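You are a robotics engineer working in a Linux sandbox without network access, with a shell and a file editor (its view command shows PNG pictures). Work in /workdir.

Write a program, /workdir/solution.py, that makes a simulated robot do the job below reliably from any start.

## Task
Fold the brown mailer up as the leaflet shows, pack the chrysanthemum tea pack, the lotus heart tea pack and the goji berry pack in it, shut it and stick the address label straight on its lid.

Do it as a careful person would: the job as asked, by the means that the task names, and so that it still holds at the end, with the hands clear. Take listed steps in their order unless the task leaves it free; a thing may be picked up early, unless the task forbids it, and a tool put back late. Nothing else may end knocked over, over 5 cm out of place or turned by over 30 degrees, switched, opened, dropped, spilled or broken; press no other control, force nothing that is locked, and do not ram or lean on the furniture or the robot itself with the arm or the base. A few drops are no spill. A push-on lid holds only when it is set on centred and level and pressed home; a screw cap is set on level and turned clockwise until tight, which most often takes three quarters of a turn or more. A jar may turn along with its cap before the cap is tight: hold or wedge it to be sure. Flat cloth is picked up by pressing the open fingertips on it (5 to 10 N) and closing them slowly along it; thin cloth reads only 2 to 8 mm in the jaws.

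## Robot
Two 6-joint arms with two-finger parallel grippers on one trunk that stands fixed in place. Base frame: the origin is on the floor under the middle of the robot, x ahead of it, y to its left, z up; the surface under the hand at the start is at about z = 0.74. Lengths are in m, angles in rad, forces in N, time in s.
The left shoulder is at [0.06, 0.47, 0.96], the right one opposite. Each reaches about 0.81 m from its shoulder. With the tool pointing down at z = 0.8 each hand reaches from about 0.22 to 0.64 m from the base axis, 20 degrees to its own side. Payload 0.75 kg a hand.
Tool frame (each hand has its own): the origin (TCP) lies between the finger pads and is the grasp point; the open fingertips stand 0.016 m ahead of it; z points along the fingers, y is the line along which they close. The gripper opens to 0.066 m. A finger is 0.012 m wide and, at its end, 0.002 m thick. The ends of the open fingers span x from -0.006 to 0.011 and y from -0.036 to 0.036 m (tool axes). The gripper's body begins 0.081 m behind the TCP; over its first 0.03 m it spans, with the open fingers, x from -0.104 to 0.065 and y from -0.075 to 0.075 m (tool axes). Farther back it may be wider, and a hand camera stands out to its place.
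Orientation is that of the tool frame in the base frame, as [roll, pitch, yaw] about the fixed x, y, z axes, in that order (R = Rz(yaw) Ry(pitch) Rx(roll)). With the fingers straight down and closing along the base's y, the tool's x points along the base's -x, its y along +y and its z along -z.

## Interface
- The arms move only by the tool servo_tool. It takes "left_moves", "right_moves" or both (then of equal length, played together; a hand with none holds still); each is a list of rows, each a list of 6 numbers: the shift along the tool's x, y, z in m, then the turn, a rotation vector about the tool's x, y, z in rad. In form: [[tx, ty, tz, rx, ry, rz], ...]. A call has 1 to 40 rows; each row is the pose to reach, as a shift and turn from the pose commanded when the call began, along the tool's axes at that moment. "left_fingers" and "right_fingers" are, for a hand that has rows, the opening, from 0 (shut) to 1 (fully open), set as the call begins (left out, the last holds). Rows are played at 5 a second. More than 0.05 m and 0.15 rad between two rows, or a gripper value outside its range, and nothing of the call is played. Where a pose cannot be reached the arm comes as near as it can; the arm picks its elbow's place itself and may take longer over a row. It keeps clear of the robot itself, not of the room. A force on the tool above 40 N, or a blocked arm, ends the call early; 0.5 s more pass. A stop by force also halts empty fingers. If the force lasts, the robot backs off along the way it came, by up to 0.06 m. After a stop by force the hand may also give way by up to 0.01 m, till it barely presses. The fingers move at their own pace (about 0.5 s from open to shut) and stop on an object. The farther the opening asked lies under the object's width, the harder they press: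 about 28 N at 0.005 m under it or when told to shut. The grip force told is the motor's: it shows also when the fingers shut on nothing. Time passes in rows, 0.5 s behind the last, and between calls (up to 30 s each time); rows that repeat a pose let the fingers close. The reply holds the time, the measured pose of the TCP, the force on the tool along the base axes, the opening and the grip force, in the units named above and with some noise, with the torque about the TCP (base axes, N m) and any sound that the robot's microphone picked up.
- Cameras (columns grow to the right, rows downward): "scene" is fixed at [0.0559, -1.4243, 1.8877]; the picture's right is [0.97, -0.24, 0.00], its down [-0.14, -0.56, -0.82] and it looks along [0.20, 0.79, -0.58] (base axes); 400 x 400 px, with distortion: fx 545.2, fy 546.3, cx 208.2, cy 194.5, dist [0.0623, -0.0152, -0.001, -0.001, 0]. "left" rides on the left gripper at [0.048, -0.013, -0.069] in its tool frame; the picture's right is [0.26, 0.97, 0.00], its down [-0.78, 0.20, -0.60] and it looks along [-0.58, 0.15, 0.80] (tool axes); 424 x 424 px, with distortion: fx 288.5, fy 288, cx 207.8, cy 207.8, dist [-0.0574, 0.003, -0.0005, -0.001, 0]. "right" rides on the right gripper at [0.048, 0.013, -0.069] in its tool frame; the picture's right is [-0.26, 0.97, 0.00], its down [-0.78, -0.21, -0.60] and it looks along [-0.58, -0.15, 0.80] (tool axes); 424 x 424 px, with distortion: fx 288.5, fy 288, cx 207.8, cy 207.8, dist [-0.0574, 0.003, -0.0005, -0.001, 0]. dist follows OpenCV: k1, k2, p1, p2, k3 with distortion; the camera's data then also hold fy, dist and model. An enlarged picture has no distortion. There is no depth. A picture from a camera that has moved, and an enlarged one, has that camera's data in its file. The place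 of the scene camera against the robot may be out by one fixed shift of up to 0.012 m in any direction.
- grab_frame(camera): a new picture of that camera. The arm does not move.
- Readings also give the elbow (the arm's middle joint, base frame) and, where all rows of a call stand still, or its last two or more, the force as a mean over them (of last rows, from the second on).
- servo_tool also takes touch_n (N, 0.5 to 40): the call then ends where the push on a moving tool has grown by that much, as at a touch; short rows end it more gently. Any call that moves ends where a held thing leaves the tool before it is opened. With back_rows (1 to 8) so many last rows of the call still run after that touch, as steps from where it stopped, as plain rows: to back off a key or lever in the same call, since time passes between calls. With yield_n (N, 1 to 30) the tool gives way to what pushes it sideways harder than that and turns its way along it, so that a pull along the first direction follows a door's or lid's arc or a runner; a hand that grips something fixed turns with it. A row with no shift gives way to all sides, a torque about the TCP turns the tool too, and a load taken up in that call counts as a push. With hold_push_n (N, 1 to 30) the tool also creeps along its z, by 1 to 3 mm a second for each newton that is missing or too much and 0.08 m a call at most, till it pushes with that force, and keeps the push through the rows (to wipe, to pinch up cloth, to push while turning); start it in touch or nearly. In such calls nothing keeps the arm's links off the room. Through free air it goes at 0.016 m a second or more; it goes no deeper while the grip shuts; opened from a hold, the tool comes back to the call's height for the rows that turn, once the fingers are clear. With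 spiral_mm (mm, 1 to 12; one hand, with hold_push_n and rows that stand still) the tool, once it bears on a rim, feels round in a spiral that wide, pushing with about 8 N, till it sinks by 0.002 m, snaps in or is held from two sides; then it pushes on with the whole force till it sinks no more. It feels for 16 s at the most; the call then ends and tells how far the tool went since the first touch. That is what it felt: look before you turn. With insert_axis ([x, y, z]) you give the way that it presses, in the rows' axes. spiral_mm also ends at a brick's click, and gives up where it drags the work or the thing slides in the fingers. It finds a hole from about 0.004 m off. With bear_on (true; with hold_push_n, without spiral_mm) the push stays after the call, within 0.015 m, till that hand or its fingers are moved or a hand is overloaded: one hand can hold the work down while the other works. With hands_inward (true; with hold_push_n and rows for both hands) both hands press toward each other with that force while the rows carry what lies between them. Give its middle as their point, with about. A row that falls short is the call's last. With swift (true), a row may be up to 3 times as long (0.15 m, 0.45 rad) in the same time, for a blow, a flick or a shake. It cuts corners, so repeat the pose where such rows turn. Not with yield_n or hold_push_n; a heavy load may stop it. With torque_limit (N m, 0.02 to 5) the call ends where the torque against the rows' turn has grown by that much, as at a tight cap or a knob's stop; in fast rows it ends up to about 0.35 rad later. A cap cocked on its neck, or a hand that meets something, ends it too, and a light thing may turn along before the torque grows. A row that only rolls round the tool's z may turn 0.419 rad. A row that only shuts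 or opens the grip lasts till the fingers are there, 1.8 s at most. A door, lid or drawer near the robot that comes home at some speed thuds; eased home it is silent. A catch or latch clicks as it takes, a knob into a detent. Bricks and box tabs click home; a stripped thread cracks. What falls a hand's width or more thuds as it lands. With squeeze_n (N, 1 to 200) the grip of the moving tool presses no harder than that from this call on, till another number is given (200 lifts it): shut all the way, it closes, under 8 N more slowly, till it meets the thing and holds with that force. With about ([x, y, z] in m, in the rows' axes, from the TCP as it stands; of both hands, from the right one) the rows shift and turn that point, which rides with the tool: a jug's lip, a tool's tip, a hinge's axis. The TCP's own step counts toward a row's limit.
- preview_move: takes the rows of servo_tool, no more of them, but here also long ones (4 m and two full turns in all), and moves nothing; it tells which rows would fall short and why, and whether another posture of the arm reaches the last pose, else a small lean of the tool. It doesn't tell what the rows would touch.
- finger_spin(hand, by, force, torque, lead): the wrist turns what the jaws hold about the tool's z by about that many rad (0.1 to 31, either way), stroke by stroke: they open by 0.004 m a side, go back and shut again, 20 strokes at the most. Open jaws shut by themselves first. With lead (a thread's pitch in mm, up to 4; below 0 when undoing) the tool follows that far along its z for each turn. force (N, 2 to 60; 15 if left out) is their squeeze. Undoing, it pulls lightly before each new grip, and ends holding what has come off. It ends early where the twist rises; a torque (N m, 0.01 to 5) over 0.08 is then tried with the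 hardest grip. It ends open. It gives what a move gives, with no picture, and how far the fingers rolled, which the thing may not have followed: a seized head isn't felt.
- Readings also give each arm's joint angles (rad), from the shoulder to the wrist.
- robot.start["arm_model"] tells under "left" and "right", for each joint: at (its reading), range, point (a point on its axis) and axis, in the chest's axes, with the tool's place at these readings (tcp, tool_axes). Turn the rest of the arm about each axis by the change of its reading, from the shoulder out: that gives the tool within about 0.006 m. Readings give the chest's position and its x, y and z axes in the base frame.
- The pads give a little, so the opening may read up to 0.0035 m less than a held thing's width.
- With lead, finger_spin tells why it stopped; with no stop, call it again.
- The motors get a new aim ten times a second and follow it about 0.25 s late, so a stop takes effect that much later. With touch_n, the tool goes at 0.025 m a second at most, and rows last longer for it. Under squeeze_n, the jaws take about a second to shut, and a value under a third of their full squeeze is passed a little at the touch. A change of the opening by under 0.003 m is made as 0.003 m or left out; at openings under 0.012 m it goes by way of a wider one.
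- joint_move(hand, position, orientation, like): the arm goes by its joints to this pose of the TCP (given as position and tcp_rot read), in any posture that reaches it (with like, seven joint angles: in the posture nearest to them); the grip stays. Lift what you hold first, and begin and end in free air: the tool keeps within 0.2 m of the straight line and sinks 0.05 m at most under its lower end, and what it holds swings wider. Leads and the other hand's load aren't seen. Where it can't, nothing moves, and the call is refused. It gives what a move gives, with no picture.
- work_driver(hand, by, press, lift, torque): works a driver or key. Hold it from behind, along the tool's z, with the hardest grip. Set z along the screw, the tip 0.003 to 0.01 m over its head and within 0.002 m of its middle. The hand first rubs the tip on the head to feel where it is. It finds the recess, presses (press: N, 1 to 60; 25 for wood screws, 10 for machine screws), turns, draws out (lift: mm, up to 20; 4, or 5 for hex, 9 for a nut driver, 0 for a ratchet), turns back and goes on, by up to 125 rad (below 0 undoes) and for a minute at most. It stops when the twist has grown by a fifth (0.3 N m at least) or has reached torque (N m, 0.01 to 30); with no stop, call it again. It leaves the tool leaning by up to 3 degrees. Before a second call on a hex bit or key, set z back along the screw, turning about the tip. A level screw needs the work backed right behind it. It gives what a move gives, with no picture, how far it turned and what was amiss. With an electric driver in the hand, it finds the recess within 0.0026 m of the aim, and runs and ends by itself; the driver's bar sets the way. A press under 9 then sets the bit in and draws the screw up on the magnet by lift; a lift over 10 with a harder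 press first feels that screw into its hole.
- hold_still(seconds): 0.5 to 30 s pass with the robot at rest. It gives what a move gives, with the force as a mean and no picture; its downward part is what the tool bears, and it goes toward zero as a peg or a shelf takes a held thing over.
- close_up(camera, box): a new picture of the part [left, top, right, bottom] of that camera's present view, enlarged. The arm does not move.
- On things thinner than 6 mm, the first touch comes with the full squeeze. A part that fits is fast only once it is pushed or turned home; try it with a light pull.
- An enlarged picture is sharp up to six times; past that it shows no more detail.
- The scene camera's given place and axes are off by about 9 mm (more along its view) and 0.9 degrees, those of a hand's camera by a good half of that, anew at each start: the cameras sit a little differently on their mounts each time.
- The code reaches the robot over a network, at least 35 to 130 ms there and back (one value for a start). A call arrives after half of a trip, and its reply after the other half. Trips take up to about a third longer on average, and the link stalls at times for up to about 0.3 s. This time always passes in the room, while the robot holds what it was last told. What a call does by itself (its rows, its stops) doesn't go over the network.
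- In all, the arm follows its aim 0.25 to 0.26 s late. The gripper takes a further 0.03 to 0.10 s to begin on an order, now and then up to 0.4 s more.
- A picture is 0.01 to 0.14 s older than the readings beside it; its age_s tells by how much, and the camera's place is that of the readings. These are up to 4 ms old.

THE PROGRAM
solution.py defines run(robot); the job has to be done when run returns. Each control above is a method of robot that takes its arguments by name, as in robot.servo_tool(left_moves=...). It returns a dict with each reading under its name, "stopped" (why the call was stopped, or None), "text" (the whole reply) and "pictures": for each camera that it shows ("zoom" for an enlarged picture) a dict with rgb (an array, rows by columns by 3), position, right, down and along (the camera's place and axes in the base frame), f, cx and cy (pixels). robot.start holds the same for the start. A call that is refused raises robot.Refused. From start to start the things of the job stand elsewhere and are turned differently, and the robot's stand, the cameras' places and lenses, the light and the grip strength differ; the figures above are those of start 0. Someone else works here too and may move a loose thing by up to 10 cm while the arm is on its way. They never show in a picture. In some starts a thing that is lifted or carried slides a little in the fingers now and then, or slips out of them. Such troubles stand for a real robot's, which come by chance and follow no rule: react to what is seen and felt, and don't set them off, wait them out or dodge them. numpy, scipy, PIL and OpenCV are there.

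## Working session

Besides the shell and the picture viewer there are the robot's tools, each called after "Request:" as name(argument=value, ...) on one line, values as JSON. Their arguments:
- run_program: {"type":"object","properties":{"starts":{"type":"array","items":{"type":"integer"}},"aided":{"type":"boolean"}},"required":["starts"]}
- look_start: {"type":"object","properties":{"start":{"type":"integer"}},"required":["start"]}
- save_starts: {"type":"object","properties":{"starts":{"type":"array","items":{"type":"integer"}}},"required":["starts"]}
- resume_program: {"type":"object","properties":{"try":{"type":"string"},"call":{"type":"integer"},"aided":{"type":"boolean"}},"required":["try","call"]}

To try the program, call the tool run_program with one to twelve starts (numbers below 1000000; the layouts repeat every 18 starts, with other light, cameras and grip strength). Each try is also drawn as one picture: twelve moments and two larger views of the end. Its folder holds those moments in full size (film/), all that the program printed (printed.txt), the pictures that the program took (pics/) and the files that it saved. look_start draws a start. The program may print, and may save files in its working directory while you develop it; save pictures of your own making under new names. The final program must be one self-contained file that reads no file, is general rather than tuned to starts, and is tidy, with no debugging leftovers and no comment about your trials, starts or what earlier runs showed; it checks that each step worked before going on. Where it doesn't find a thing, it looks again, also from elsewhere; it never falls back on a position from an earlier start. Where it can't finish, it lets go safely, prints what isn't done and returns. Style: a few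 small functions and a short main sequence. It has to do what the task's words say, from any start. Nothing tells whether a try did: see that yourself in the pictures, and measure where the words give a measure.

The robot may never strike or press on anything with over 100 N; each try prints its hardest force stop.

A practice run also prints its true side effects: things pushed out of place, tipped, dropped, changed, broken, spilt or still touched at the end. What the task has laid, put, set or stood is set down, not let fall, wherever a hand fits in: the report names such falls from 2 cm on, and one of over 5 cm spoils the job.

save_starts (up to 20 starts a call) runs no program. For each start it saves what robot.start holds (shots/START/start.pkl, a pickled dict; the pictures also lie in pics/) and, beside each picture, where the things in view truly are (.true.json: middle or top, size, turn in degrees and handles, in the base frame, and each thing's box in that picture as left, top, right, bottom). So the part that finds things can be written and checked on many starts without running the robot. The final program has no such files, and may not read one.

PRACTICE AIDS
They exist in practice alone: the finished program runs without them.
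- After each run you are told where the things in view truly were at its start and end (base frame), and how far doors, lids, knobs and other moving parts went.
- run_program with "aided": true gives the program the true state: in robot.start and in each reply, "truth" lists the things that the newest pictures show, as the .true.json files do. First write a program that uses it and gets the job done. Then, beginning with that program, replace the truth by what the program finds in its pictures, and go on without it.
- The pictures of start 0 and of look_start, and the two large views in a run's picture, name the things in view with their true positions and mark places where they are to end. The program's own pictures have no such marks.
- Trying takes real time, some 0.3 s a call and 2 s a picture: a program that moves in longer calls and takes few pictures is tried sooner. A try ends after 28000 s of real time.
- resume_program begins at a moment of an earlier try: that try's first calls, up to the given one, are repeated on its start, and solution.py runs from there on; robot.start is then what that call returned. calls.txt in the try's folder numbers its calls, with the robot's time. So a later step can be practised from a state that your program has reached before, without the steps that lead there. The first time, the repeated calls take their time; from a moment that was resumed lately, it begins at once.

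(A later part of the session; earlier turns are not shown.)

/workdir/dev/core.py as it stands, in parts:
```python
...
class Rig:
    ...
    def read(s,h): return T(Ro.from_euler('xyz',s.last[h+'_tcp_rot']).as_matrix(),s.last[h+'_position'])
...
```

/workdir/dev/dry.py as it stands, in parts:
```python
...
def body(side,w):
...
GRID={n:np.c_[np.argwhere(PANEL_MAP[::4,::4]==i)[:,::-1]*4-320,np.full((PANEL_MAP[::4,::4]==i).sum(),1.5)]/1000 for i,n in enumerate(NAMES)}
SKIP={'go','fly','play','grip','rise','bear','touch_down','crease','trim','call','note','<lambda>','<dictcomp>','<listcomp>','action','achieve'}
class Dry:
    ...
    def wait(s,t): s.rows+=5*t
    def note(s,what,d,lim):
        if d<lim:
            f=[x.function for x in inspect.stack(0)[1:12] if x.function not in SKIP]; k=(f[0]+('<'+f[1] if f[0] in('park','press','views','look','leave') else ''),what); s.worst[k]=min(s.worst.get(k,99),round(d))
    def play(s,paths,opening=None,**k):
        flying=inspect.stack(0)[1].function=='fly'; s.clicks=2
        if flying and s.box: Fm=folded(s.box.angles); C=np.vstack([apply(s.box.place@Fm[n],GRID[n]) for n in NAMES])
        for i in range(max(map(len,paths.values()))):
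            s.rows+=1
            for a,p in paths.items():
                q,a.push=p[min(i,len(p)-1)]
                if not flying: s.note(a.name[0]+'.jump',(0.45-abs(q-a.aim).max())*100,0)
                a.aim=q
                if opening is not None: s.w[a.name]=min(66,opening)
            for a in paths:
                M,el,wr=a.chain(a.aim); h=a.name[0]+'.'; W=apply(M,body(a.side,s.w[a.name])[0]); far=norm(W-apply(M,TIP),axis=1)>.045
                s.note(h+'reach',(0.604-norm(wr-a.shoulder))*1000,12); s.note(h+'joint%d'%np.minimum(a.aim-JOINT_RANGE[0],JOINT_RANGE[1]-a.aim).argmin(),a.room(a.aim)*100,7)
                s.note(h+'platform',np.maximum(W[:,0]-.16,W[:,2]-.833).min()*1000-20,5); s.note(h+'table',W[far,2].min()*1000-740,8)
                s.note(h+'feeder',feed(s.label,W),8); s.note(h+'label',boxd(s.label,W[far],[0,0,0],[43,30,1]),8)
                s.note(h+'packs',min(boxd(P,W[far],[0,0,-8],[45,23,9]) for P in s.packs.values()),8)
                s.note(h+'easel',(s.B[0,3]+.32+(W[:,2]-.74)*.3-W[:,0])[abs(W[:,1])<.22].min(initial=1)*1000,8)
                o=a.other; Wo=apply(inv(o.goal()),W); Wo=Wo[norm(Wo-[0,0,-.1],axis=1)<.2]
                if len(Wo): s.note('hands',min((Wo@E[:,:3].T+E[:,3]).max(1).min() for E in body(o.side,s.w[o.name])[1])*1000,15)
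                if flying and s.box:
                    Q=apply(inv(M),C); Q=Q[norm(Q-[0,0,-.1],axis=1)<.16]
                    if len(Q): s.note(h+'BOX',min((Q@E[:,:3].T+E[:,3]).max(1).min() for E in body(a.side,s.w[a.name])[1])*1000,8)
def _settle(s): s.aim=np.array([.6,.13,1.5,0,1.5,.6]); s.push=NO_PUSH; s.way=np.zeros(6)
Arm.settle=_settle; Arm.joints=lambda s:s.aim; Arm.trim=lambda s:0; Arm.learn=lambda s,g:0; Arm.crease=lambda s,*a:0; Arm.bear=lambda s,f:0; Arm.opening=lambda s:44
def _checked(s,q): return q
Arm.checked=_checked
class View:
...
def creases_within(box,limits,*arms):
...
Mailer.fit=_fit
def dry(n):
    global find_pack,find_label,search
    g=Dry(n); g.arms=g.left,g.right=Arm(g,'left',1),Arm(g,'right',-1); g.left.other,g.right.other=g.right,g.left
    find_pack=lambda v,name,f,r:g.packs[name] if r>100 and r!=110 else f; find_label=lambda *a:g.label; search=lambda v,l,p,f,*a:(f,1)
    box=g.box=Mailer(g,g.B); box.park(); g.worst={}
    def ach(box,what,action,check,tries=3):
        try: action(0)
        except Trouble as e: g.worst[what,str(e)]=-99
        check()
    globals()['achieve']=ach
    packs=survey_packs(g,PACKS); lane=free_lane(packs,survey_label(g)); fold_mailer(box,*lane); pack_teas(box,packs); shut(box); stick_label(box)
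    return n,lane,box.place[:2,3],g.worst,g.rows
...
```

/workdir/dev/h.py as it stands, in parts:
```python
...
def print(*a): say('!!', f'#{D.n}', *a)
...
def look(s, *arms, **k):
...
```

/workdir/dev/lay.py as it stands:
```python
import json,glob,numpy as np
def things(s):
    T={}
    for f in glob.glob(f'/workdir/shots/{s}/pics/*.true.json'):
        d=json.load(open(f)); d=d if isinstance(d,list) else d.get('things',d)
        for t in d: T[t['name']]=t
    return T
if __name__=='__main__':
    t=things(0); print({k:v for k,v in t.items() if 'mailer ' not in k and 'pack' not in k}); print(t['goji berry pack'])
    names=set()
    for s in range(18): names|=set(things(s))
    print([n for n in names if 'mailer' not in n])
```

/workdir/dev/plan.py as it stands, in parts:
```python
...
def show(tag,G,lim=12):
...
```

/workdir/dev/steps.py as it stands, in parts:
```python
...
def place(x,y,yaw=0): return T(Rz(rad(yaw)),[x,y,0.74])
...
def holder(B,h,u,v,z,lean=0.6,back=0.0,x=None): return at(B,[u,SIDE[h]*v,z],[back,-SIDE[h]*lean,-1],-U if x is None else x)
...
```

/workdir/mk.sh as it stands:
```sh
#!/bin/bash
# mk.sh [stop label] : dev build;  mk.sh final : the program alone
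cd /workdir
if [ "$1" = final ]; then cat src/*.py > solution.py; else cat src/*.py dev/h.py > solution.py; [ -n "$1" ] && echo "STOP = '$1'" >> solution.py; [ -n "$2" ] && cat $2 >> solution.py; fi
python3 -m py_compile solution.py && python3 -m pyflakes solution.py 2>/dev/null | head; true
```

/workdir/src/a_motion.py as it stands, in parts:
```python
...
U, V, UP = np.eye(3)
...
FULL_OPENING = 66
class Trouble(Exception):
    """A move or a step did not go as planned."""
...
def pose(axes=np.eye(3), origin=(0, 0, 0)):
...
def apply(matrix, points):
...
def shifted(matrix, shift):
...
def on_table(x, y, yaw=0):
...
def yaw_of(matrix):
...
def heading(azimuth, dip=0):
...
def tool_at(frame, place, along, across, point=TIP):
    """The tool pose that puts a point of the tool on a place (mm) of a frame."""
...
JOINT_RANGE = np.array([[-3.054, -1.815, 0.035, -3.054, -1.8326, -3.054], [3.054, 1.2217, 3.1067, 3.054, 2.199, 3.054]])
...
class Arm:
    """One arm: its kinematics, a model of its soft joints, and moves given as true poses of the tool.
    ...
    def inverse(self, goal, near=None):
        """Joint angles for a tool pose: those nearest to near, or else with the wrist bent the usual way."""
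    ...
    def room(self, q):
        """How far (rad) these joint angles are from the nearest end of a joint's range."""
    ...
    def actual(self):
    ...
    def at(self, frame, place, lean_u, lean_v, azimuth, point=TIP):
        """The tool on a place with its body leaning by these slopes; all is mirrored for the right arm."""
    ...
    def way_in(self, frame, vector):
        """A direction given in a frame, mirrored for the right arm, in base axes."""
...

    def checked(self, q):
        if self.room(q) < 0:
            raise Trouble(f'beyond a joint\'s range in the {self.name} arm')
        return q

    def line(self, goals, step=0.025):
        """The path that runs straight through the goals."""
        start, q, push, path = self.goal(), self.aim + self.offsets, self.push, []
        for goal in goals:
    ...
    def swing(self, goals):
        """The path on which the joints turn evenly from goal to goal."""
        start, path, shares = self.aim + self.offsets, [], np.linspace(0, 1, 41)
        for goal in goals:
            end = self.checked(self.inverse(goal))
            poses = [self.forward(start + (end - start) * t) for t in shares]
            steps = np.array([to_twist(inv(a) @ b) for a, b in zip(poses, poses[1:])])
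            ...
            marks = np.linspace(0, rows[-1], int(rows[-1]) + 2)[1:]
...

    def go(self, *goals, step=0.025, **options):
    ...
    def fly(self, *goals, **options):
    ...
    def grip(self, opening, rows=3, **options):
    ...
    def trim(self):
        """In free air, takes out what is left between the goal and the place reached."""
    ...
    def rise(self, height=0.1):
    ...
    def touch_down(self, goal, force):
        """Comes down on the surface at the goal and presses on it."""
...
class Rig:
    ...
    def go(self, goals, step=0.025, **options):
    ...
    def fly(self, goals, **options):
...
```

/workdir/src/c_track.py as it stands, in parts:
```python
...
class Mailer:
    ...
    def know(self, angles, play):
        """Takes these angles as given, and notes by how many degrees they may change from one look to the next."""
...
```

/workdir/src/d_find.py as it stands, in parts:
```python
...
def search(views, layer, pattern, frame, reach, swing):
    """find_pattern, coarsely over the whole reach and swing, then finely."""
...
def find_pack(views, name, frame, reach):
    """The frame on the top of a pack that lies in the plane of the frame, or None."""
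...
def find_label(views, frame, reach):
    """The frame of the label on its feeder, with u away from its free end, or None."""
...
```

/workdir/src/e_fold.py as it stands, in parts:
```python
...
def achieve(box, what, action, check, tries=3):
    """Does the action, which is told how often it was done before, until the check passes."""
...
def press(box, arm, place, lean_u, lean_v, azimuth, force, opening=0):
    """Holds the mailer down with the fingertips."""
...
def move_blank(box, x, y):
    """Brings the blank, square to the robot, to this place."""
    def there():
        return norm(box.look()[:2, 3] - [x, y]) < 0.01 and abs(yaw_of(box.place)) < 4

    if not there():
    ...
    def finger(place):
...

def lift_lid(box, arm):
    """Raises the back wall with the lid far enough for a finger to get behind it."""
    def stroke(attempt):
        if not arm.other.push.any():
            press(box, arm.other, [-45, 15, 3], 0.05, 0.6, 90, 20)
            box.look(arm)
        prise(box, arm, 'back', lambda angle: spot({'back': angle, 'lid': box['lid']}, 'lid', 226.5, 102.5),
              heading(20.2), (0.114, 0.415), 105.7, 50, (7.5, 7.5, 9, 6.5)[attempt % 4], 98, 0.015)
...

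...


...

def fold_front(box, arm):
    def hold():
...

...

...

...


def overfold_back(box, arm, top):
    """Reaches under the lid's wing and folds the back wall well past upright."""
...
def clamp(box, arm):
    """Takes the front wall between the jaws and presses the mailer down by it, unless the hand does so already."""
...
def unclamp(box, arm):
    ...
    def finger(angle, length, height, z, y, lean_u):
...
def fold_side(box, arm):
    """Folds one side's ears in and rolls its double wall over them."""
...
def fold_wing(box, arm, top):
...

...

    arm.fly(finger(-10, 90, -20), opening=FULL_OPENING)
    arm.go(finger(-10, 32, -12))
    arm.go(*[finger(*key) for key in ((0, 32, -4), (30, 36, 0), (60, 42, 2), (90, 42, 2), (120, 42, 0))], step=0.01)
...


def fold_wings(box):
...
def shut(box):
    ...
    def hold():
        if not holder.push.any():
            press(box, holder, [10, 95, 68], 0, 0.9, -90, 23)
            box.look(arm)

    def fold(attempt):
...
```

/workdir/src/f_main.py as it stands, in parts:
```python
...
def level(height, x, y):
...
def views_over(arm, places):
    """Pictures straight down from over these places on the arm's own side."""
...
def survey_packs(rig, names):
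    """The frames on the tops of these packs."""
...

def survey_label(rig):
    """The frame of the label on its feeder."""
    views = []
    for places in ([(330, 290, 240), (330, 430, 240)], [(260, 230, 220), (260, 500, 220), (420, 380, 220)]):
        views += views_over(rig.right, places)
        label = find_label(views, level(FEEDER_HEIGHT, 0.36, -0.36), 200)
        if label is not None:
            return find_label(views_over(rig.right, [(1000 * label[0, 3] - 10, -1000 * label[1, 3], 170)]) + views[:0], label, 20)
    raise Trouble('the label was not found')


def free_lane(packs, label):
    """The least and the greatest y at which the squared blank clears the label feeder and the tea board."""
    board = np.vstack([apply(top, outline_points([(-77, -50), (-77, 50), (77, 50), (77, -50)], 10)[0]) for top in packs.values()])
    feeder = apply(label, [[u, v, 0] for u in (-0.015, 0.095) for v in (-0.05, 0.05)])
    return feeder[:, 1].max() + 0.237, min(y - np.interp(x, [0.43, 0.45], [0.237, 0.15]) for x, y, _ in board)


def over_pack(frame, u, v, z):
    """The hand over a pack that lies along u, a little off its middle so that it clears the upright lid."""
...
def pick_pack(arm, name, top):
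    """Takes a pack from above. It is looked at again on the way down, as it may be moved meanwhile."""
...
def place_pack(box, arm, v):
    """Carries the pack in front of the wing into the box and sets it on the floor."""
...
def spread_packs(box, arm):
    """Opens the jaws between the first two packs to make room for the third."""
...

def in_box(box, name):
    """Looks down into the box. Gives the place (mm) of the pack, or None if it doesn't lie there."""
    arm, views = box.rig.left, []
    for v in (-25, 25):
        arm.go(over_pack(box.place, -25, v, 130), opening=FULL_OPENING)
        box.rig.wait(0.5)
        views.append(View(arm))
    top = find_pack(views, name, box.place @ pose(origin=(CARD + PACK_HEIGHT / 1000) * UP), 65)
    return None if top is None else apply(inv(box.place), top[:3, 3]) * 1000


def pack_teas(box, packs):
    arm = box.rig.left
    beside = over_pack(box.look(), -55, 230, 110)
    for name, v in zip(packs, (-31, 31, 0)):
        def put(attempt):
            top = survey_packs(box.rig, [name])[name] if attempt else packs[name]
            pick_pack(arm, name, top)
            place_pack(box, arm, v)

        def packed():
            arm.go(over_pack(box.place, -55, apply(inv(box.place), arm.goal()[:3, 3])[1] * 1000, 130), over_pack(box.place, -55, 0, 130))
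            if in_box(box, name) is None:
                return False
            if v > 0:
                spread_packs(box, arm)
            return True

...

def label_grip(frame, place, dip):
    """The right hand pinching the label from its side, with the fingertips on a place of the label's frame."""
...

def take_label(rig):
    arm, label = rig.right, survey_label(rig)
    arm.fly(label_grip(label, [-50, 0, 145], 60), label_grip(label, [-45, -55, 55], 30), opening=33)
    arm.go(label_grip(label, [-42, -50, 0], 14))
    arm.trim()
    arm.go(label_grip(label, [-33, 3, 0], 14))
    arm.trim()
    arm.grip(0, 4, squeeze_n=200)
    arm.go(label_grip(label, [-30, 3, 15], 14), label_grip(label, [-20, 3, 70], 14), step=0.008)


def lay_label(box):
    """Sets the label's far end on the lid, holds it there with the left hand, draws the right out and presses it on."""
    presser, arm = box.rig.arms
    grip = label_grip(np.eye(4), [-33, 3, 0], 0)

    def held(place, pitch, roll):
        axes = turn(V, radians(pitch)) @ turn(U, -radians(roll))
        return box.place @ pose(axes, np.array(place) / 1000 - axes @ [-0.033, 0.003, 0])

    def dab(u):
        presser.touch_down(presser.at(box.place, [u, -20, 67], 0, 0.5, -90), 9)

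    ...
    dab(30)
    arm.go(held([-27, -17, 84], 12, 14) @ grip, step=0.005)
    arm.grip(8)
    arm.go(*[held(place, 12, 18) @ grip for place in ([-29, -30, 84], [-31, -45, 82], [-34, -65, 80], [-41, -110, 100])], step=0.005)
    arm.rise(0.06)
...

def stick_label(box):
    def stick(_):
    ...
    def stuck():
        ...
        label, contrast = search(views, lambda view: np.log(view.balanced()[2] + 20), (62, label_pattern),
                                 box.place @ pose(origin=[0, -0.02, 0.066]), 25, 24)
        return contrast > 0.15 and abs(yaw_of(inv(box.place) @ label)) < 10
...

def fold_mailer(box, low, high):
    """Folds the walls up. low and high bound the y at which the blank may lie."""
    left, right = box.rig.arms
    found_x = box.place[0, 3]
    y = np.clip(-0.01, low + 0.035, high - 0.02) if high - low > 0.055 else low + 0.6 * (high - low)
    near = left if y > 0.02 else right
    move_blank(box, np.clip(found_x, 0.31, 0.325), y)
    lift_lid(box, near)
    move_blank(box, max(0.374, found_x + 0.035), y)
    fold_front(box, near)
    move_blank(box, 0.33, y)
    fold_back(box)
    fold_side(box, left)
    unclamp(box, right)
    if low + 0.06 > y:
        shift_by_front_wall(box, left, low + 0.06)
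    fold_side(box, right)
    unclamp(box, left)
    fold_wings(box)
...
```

```bash
cd /workdir; python3 - <<'E'
import re
def sub(f,a,b,c=1):
    s=open(f).read(); assert s.count(a)>=1,(f,a); open(f,'w').write(s.replace(a,b) if c==0 else s.replace(a,b,c))
def func(f,name,new):
    s=open(f).read(); m=re.search(r'^def '+name+r'\(.*?(?=^\n\n\S|\Z)',s,re.S|re.M); assert m,name; open(f,'w').write(s[:m.start()]+new.strip('\n')+'\n'+s[m.end():])
open('dev/ed.py','w').write('''import re,glob
def _where(test):
    hit=[f for f in sorted(glob.glob('/workdir/src/*.py')) if test(open(f).read())]; assert len(hit)==1,hit; return hit[0]
def sub(a,b,every=False):
    try: f=_where(lambda s:a in s)
    except AssertionError as e: raise SystemExit(f'sub failed {e}: {a[:70]}')
    s=open(f).read(); assert every or s.count(a)==1,a; open(f,'w').write(s.replace(a,b))
def func(name,new):
    pat=r'^def '+name+r'\\(.*?(?=^\\n\\n\\S|\\Z)'; f=_where(lambda s:re.search(pat,s,re.S|re.M)); s=open(f).read(); m=re.search(pat,s,re.S|re.M)
    open(f,'w').write(s[:m.start()]+new.strip('\\n')+'\\n'+s[m.end():] if new else s[:m.start()]+s[m.end()+2:])
def meth(name,new):
    pat=r'^    def '+name+r'\\(self.*?(?=^\\n    def |^\\n\\n\\S|\\Z)'; f=_where(lambda s:re.search(pat,s,re.S|re.M)); s=open(f).read(); m=re.search(pat,s,re.S|re.M)
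    open(f,'w').write(s[:m.start()]+new.strip('\\n')+'\\n'+s[m.end():])
''')
E
cat > dev/show.py <<'E'
import re,glob,sys
s=''.join(open(f).read() for f in sorted(glob.glob('/workdir/src/*.py')))
for n in sys.argv[1:]:
    for m in re.finditer(r'^def '+n+r'\(.*?(?=^\n\n\S|\Z)|^    def '+n+r'\(self.*?(?=^\n    def |^\n\n\S|\Z)',s,re.S|re.M): print(m.group(0),end='')
E
cd dev; python3 - <<'E'
from ed import *
func('press','''
def hold_down(box, arm, place, lean_u, lean_v, azimuth, force, opening=0):
    """Holds the mailer down with the fingertips, unless the hand does so already."""
    def holds():
        return arm.push.any() and norm(arm.at(box.place, place, lean_u, lean_v, azimuth)[:2, 3] - arm.actual()[:2, 3]) < 0.014

    if holds():
        return
    if arm.push.any():
        arm.rise(0.06)
    goal = arm.at(box.place, place, lean_u, lean_v, azimuth)
    outward = lean_v * (place[2] > 20)
    arm.fly(shifted(goal, arm.way_in(box.place, [-0.1, outward, 1]) * (0.11 - place[2] / 1000)), opening=opening)
    arm.touch_down(goal, force)
    box.look(arm.other)
    if not holds():
        raise Trouble('the mailer has moved')
''')
sub('''    def there():
        return norm(box.look()[:2, 3] - [x, y]) < 0.01 and abs(yaw_of(box.place)) < 4
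''','''    def there():
        return norm(box.look()[:2, 3] - [x, y]) < 0.012 and abs(yaw_of(box.place)) < 4
''')
sub('def lift_lid(box, arm):','def lift_lid(box, arm, x, y):')
sub('''        if not arm.other.push.any():
            press(box, arm.other, [-45, 15, 3], 0.05, 0.6, 90, 20)
            box.look(arm)
''','''        if not arm.other.push.any():
            move_blank(box, x, y)
        hold_down(box, arm.other, [-45, 15, 3], 0.05, 0.6, 90, 20)
''')
sub('def fold_front(box, arm):','def fold_front(box, arm, x, y):')
sub('''        if not arm.other.push.any():
            press(box, arm.other, [30, 20, 3], 0, 0.55, -90, 27)
            box.look(arm)
''','''        if not arm.other.push.any():
            move_blank(box, x, y)
        hold_down(box, arm.other, [30, 20, 3], 0, 0.55, -90, 27)
''')
func('fold_back','''
def fold_back(box, arm, x, y):
    def fold(attempt):
        move_blank(box, x, y)
        hold_down(box, arm.other, [0, 190, 3], 0, 0.45, -90, 27, FULL_OPENING)
        overfold_back(box, arm, 150 + 2 * attempt)
        box.know({'left back ear': -15, 'right back ear': -15}, 6)
        arm.other.rise()

    achieve(box, 'fold the back wall', fold, lambda: creases_within(box, {'back': (range(30, 104, 4), 72, 110), 'lid': ((-5, 5), -30, 30)}))
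''')
sub('''            if not arm.other.push.any():
                press(box, arm.other, [-15, 8, 3], -0.15, 0.12, -90, 22)
                box.look(arm)
''','''            hold_down(box, arm.other, [-15, 8, 3], -0.15, 0.12, -90, 22)
''')
sub('''        if not holder.push.any():
            press(box, holder, [10, 95, 68], 0, 0.9, -90, 23)
            box.look(arm)
''','''        hold_down(box, holder, [10, 95, 68], 0, 0.9, -90, 23)
''')
func('shift_by_front_wall','''
def carry_box(box, arm, x, y):
    """Draws the mailer to this place with the hand that clamps its front wall, unless it lies near enough."""
    def there():
        return norm(box.place[:2, 3] - [x, y]) < 0.02 and abs(yaw_of(box.place)) < 6

    def carry(_):
        clamp(box, arm)
        push, goal = arm.push, on_table(x, y)
        held = goal @ inv(box.place) @ arm.goal()
        arm.go(shifted(arm.goal(), 0.002 * UP), shifted(held, 0.002 * UP), (held, push), step=0.008)
        box.place = goal
        box.look(arm.other)

    if not there():
        achieve(box, 'draw the mailer into place', carry, there)
''')
func('fold_mailer','''
def fold_mailer(box, low, high):
    """Folds the walls and wings up. low and high bound the y at which the flat blank may lie."""
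    left, right = box.rig.arms
    x = box.place[0, 3]
    y = np.clip(-0.025, low + 0.035, high - 0.02) if high - low > 0.055 else low + 0.6 * (high - low)
    near = left if y > 0.02 else right
    lift_lid(box, near, np.clip(x, 0.305, 0.32), y)
    fold_front(box, right, max(0.365, x + 0.025), y)
    fold_back(box, near, 0.33, y)
    fold_side(box, left)
    unclamp(box, right)
    carry_box(box, left, 0.33, max(-0.01, low + 0.06))
    fold_side(box, right)
    carry_box(box, left, 0.33, max(-0.01, low - 0.06))
    unclamp(box, left)
    fold_wings(box)
''')
func('survey_label','''
def survey_label(rig):
    """The frame of the label on its feeder."""
    views = []
    for places in ([(330, 290, 240), (330, 430, 240)], [(260, 230, 220), (260, 500, 220), (420, 380, 220)]):
        views += views_over(rig.right, places)
        label = find_label(views, level(FEEDER_HEIGHT, 0.36, -0.36), 200)
        if label is not None:
            label = find_label(views_over(rig.right, [(1000 * label[0, 3] - 10, -1000 * label[1, 3], 150)]), label, 20)
        if label is not None:
            return label
    raise Trouble('the label was not found')
''')
sub("for u in (-0.015, 0.095) for v in (-0.05, 0.05)]","for u in (-0.011, 0.1) for v in (-0.06, 0.06)]")
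func('label_grip','''
def label_grip(frame, u, v, z, dip):
    """The right hand pinching the label from its side, with the fingertips on a place of the label's frame."""
    return tool_at(frame, [u, v, z], heading(88, dip), heading(178))
''')
func('take_label','''
def take_label(rig):
    """Comes down with the jaws astride the edge of the label's free end, pinches it and lifts it off."""
    arm, label = rig.right, survey_label(rig)
    arm.fly(label_grip(label, -36, -25, 110, 52), opening=42)
    arm.go(label_grip(label, -36, -25, 30, 52))
    arm.trim()
    arm.go(label_grip(label, -36, -25, 2, 52), label_grip(label, -36, -8, 3, 22))
    arm.trim()
    arm.grip(0, 4, squeeze_n=200)
    arm.go(label_grip(label, -33, -8, 18, 22), label_grip(label, -20, -8, 80, 22), step=0.008)
''')
s=open('../src/f_main.py').read()
a=s.index('def lay_label'); b=s.index('def stick_label'); t=s[a:b]
t=t.replace('label_grip(np.eye(4), [-33, 3, 0], 0)','label_grip(np.eye(4), -36, -8, 0, 0)').replace('[-0.033, 0.003, 0]','[-0.036, -0.008, 0]').replace('[u, -20, 67]','[u, -9, 67]').replace('[-22, ','[-25, ').replace('[-27, -17','[-30, -17').replace('[-29, -30, 84], [-31, -45, 82], [-34, -65, 80], [-41, -110, 100]','[-30, -30, 84], [-31, -45, 82], [-31, -65, 80], [-33, -110, 100]')
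open('../src/f_main.py','w').write(s[:a]+t+s[b:].replace('[0, -0.02, 0.066]','[0, -0.009, 0.066]'))
func('pack_teas','''
def pack_teas(box, packs):
    """Lays the packs side by side in the box."""
    arm = box.rig.left
    box.look()
    for name, v in zip(packs, (-31, 31, 0)):
        def put(attempt):
            pick_pack(arm, name, survey_packs(box.rig, [name])[name] if attempt else packs[name])
            place_pack(box, arm, v)

        arm.fly(over_pack(box.place, -55, 230, 120))
        achieve(box, f'pack the {name} pack', put, lambda: in_box(box, name) is not None)
        if v > 0:
            spread_packs(box, arm)
        arm.go(over_pack(box.place, -55, 0, 125), over_pack(box.place, -55, 230, 120))
''')
func('in_box','''
def in_box(box, name):
    """Looks down into the box. Gives the place (mm) of the pack, or None if it doesn't lie there."""
    arm, views = box.rig.left, []
    arm.go(over_pack(box.place, -55, 1000 * apply(inv(box.place), arm.goal()[:3, 3])[1], 130), opening=FULL_OPENING, squeeze_n=200)
    for v in (25, -25):
        arm.go(over_pack(box.place, -45, v, 130))
        box.rig.wait(0.5)
        views.append(View(arm))
    top = find_pack(views, name, box.place @ pose(origin=(CARD + PACK_HEIGHT / 1000) * UP), 65)
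    return None if top is None else apply(inv(box.place), top[:3, 3]) * 1000
''')
E
python3 - <<'E'
s=open('dry.py').read()
s=s.replace("s.note(h+'joint%d'%np.minimum(a.aim-JOINT_RANGE[0],JOINT_RANGE[1]-a.aim).argmin(),a.room(a.aim)*100,7)","j=np.minimum(a.aim-JOINT_RANGE[0],JOINT_RANGE[1]-a.aim).argmin(); s.note(h+'joint%d'%j+'+-'[int(a.aim[j]<0)],a.room(a.aim)*100,7 if j<5 else 20)")
s=s.replace("np.maximum(W[:,0]-.16,W[:,2]-.833).min()*1000-20,5)","(np.maximum(W[:,0]-.16,W[:,2]-.833)+.015*(body(a.side,s.w[a.name])[0][:,0]<-.041)).min()*1000-12,3)")
s=s.replace("in('park','press','views','look','leave') else '')","in('park','hold_down','views','look','leave') else '')").replace("f=[x.function for x in inspect.stack(0)[1:12] if x.function not in SKIP]","f=[x.function+(':%d'%x.lineno)*('BOX' in what and 0) for x in inspect.stack(0)[1:14] if x.function not in SKIP|{'look','creases_within','hold'}]")
s=s.replace("def dry(n):","_slide=slide\ndef dry(n):")
open('dry.py','w').write(s)
E
time python3 dry.py 2>&1 | tail -50
```

```text
0:[-112,0]-25 1:[-108,65]-25 2:[-112,30]-25 3:[-75,-25]-10 4:[-40,78]-10 5:[-121,40]-25 6:[64,148]4 7:[-48,113]-10 8:[-65,37]-25 9:[99,138]39 10:[63,108]3 11:[-168,-43]-10 12:[-167,-33]-10 13:[-84,-14]-10 14:[-86,5]-25 15:[-14,65]-10 16:[-58,-3]2 17:[-76,142]-25 rows 2908.5
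fold_back_ear l.joint5+ 11:11 12:13 3:15 13:17 0:19 1:19 +6
right_back_wall l.joint5+ 11:-1 12:2 3:3 13:6 0:8 1:8 +9
fold_wing l.BOX ALL -2..1
fold_wing r.BOX ALL -2..0
push_lid l.reach 0:10 1:10 2:10 5:10 8:10 14:10 +1
park<ach l.BOX ALL 6..6
park<ach r.BOX ALL -1..0
take_label r.feeder ALL 4..4
prise r.reach 9:3 6:5 4:6
fold_back_ear r.joint5+ 6:-4 10:-3 15:14 4:19
take_label r.platform 5:-7
hold_down<fold r.feeder 6:-22 9:-22 10:-22 15:-22
hold_down<fold r.label 6:-1 9:-1 10:-1 15:0
fold r.feeder 6:-14 9:-14 10:-14 15:-14
fold r.label 6:0 9:0 10:0 15:1
fold_wing r.label 6:8 9:8 10:8
close r.feeder 6:6 9:6 10:6
close r.label 6:5 9:5 10:5
lay_label r.feeder 9:-18 10:-8 6:0
lay_label r.label 6:-1 9:-1 10:-1
fold_back_ear r.feeder 8:-6 17:5
prise r.joint1+ 9:-3
lift the front wall out of the right arm's reach 9:-99
fold_back_ear r.joint5- 9:-64
park<ach r.joint5- 9:10
roll_side r.reach 9:6
seat_side r.reach 9:6
park<locked r.reach 9:9
lift_side r.feeder 10:8
overfold_front r.joint5- 11:12 12:19
real	1m19.045s
user	2m24.411s
sys	0m0.478s
```

```bash
cd /workdir/dev; python3 - <<'E'
from ed import *
meth('checked','''
    def checked(self, q):
        """The joint angles with the wrist's roll kept a little inside its range, if they are within reach."""
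        roll = np.clip(q[5], JOINT_RANGE[0, 5] + 0.05, JOINT_RANGE[1, 5] - 0.05)
        if abs(roll - q[5]) > 0.3 or self.room(np.r_[q[:5], 0]) < 0:
            raise Trouble(f'beyond a joint\\'s range in the {self.name} arm')
        return np.r_[q[:5], roll]
''')
sub('''            end = self.checked(self.inverse(goal))
''','''            end = self.inverse(goal)
            end = self.checked(np.r_[end[:5], (end[5] + 3) % (2 * np.pi) - 3])
''')
sub("heading(88, dip), heading(178))","heading(90, dip), heading(180))")
sub("label_grip(label, -36, -8, 3, 22))","label_grip(label, -36, -8, 3, 25))")
sub("label_grip(label, -33, -8, 18, 22), label_grip(label, -20, -8, 80, 22)","label_grip(label, -33, -8, 20, 25), label_grip(label, -20, -8, 80, 25)")
sub("np.clip(-0.025, low","np.clip(-0.015, low")
sub("fold_front(box, right,","fold_front(box, near,")
sub("carry_box(box, left, 0.33, max(-0.01, low + 0.06))","carry_box(box, left, np.clip(low + 0.075, -0.005, 0.155))")
sub("carry_box(box, left, 0.33, max(-0.01, low - 0.06))","carry_box(box, left, max(-0.005, low - 0.02))")
sub('''def carry_box(box, arm, x, y):
    """Draws the mailer to this place with the hand that clamps its front wall, unless it lies near enough."""
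    def there():
        return norm(box.place[:2, 3] - [x, y]) < 0.02 and''','''def carry_box(box, arm, y):
    """Draws the mailer to this y with the hand that clamps its front wall, unless it lies near enough."""
    x = 0.33 - 0.15 * y

    def there():
        return norm(box.place[:2, 3] - [x, y]) < 0.015 and''')
s=open('dry.py').read()
s=s.replace("if len(Q): s.note(h+'BOX',min((Q@E[:,:3].T+E[:,3]).max(1).min() for E in body(a.side,s.w[a.name])[1])*1000,8)",
"""if len(Q):
                        d=np.array([(Q@E[:,:3].T+E[:,3]).max(1) for E in body(a.side,s.w[a.name])[1]]); k_,j=np.unravel_index(d.argmin(),d.shape)
                        s.note(h+'BOX '+'f+ f- rail body wrist D405 cam'.split()[k_]+' '+OWN[norm(C-apply(M,Q[j]),axis=1).argmin()]+' %.1f'%(round(4*i/len(paths[a]))/4),d.min()*1000,8)""")
s=s.replace("SKIP={","OWN=[n for n in NAMES for _ in GRID[n]]\nSKIP={").replace("def _checked(s,q): return q\n","_ck=Arm.checked\ndef _checked(s,q):\n    s.rig.note(s.name[0]+'.rollclip',(3.0-abs(q[5]))*100,-5)\n    try: return _ck(s,q)\n    except Trouble: return q\n").replace("7 if j<5 else 20","7 if j<5 else 2")
open('dry.py','w').write(s)
E
time python3 dry.py 3 5 6 8 9 10 11 17 2>&1 | tail -50
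```

```text
3:[-75,-25]-0 5:[-121,40]-15 6:[64,148]44 8:[-65,37]10 9:[99,138]79 10:[63,108]43 11:[-168,-43]-5 17:[-76,142]-15 rows 2896.5
fold_wing l.BOX f+ left wing 0.5 ALL -3..6
fold_wing l.BOX f+ left wing 0.8 ALL -2..3
fold_wing r.BOX f- right wing 0.5 ALL 3..6
fold_wing r.BOX f- right wing 0.8 ALL -2..-1
park<ach l.BOX f- tuck 0.0 ALL 6..6
park<ach r.BOX f+ right wing 0.0 ALL 0..0
park<ach r.BOX f+ right wing 0.2 ALL 6..6
take_label r.feeder ALL 4..4
take_label r.platform 5:0
_checked l.rollclip 9:-36 6:-19 10:-12 11:-6
hold_down<fold r.feeder 6:-22 9:-22 10:-22
hold_down<fold r.label 6:-1 9:-1 10:-1
fold r.feeder 6:-14 9:-14 10:-14
fold r.label 6:0 9:0 10:0
fold_front_ear r.platform 9:-7 6:-5 10:-4
_checked r.rollclip 9:-15 6:-11 10:-10
fold_wing r.label 6:8 9:8 10:8
close r.feeder 6:6 9:6 10:6
close r.label 6:5 10:5
lay_label r.label 10:-1 6:0
lay_label r.feeder 10:-2 9:0 6:8
prise r.reach 17:11 8:12
overfold_front l.joint5- 9:-30
real	0m36.251s
user	1m6.629s
sys	0m0.395s
```

```bash
cd /workdir/dev; python3 - <<'E'
from ed import *
sub("abs(roll - q[5]) > 0.3 or","abs(roll - q[5]) > 0.4 or")
sub("    x = 0.33 - 0.15 * y\n","    x = 0.33 - 0.06 * y\n")
func('fold_mailer','''
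def fold_mailer(box, low, high):
    """Folds the walls and wings up. low and high bound the y at which the flat blank may lie."""
    left, right = box.rig.arms
    x, y = box.place[0, 3], max(low + 0.018, min(-0.015, high - 0.02))
    near = left if y > 0.02 else right
    lift_lid(box, near, np.clip(x, 0.305, 0.32), y)
    fold_front(box, near, max(0.365, x + 0.025), y)
    fold_back(box, right, 0.33 - 0.3 * max(0, y), y)
    carry_box(box, right, y)
    fold_side(box, left)
    unclamp(box, right)
    carry_box(box, left, np.clip(low + 0.075, -0.005, 0.15))
    fold_side(box, right)
    carry_box(box, left, max(-0.005, low - 0.008))
    unclamp(box, left)
    fold_wings(box)
''')
sub("    arm.fly(finger(-10, 90, -20), opening=FULL_OPENING)\n    arm.go(finger(-10, 32, -12))","    arm.fly(finger(-10, 140, -10), opening=FULL_OPENING)\n    arm.go(finger(-10, 80, -20), finger(-10, 32, -12))")
E
time python3 dry.py  2>&1 | tail -50
```

```text
0:[-112,0]-20 1:[-108,65]-15 2:[-112,30]-15 3:[-75,-25]-0 4:[-40,78]-5 5:[-121,40]-15 6:[64,148]56 7:[-48,113]-5 8:[-65,37]10 9:[99,138]91 10:[63,108]55 11:[-168,-43]-5 12:[-167,-33]-5 13:[-84,-14]-5 14:[-86,5]-15 15:[-14,65]-5 16:[-58,-3]-5 17:[-76,142]-15 rows 2913.5
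park<ach l.BOX f- tuck 0.0 ALL 6..6
park<ach r.BOX f+ right wing 0.0 ALL -1..0
park<ach r.BOX f+ right wing 0.2 ALL 5..6
take_label r.feeder ALL 4..4
prise r.reach 1:11 4:11 17:11 8:12
take_label r.platform 5:0
_checked l.rollclip 9:-32 6:-7 10:-6 11:-6
_checked r.rollclip 9:-15 6:-12 10:-12
fold_wing r.label 6:8 9:8 10:8
hold_down<fold r.label 6:3 10:8
hold_down<fold r.feeder 6:-2 10:-2 9:3
close r.feeder 6:6 9:6 10:6
close r.label 6:7
lay_label r.label 6:0 10:2
lay_label r.feeder 10:0 6:8
overfold_back r.reach 9:1
overfold_back r.joint1+ 9:-7
fold_front_ear r.platform 9:3
fold_back_ear r.feeder 9:4
real	1m15.701s
user	2m23.739s
sys	0m0.438s
```

```bash
cd /workdir; ./mk.sh
```

```text
(no output)
```

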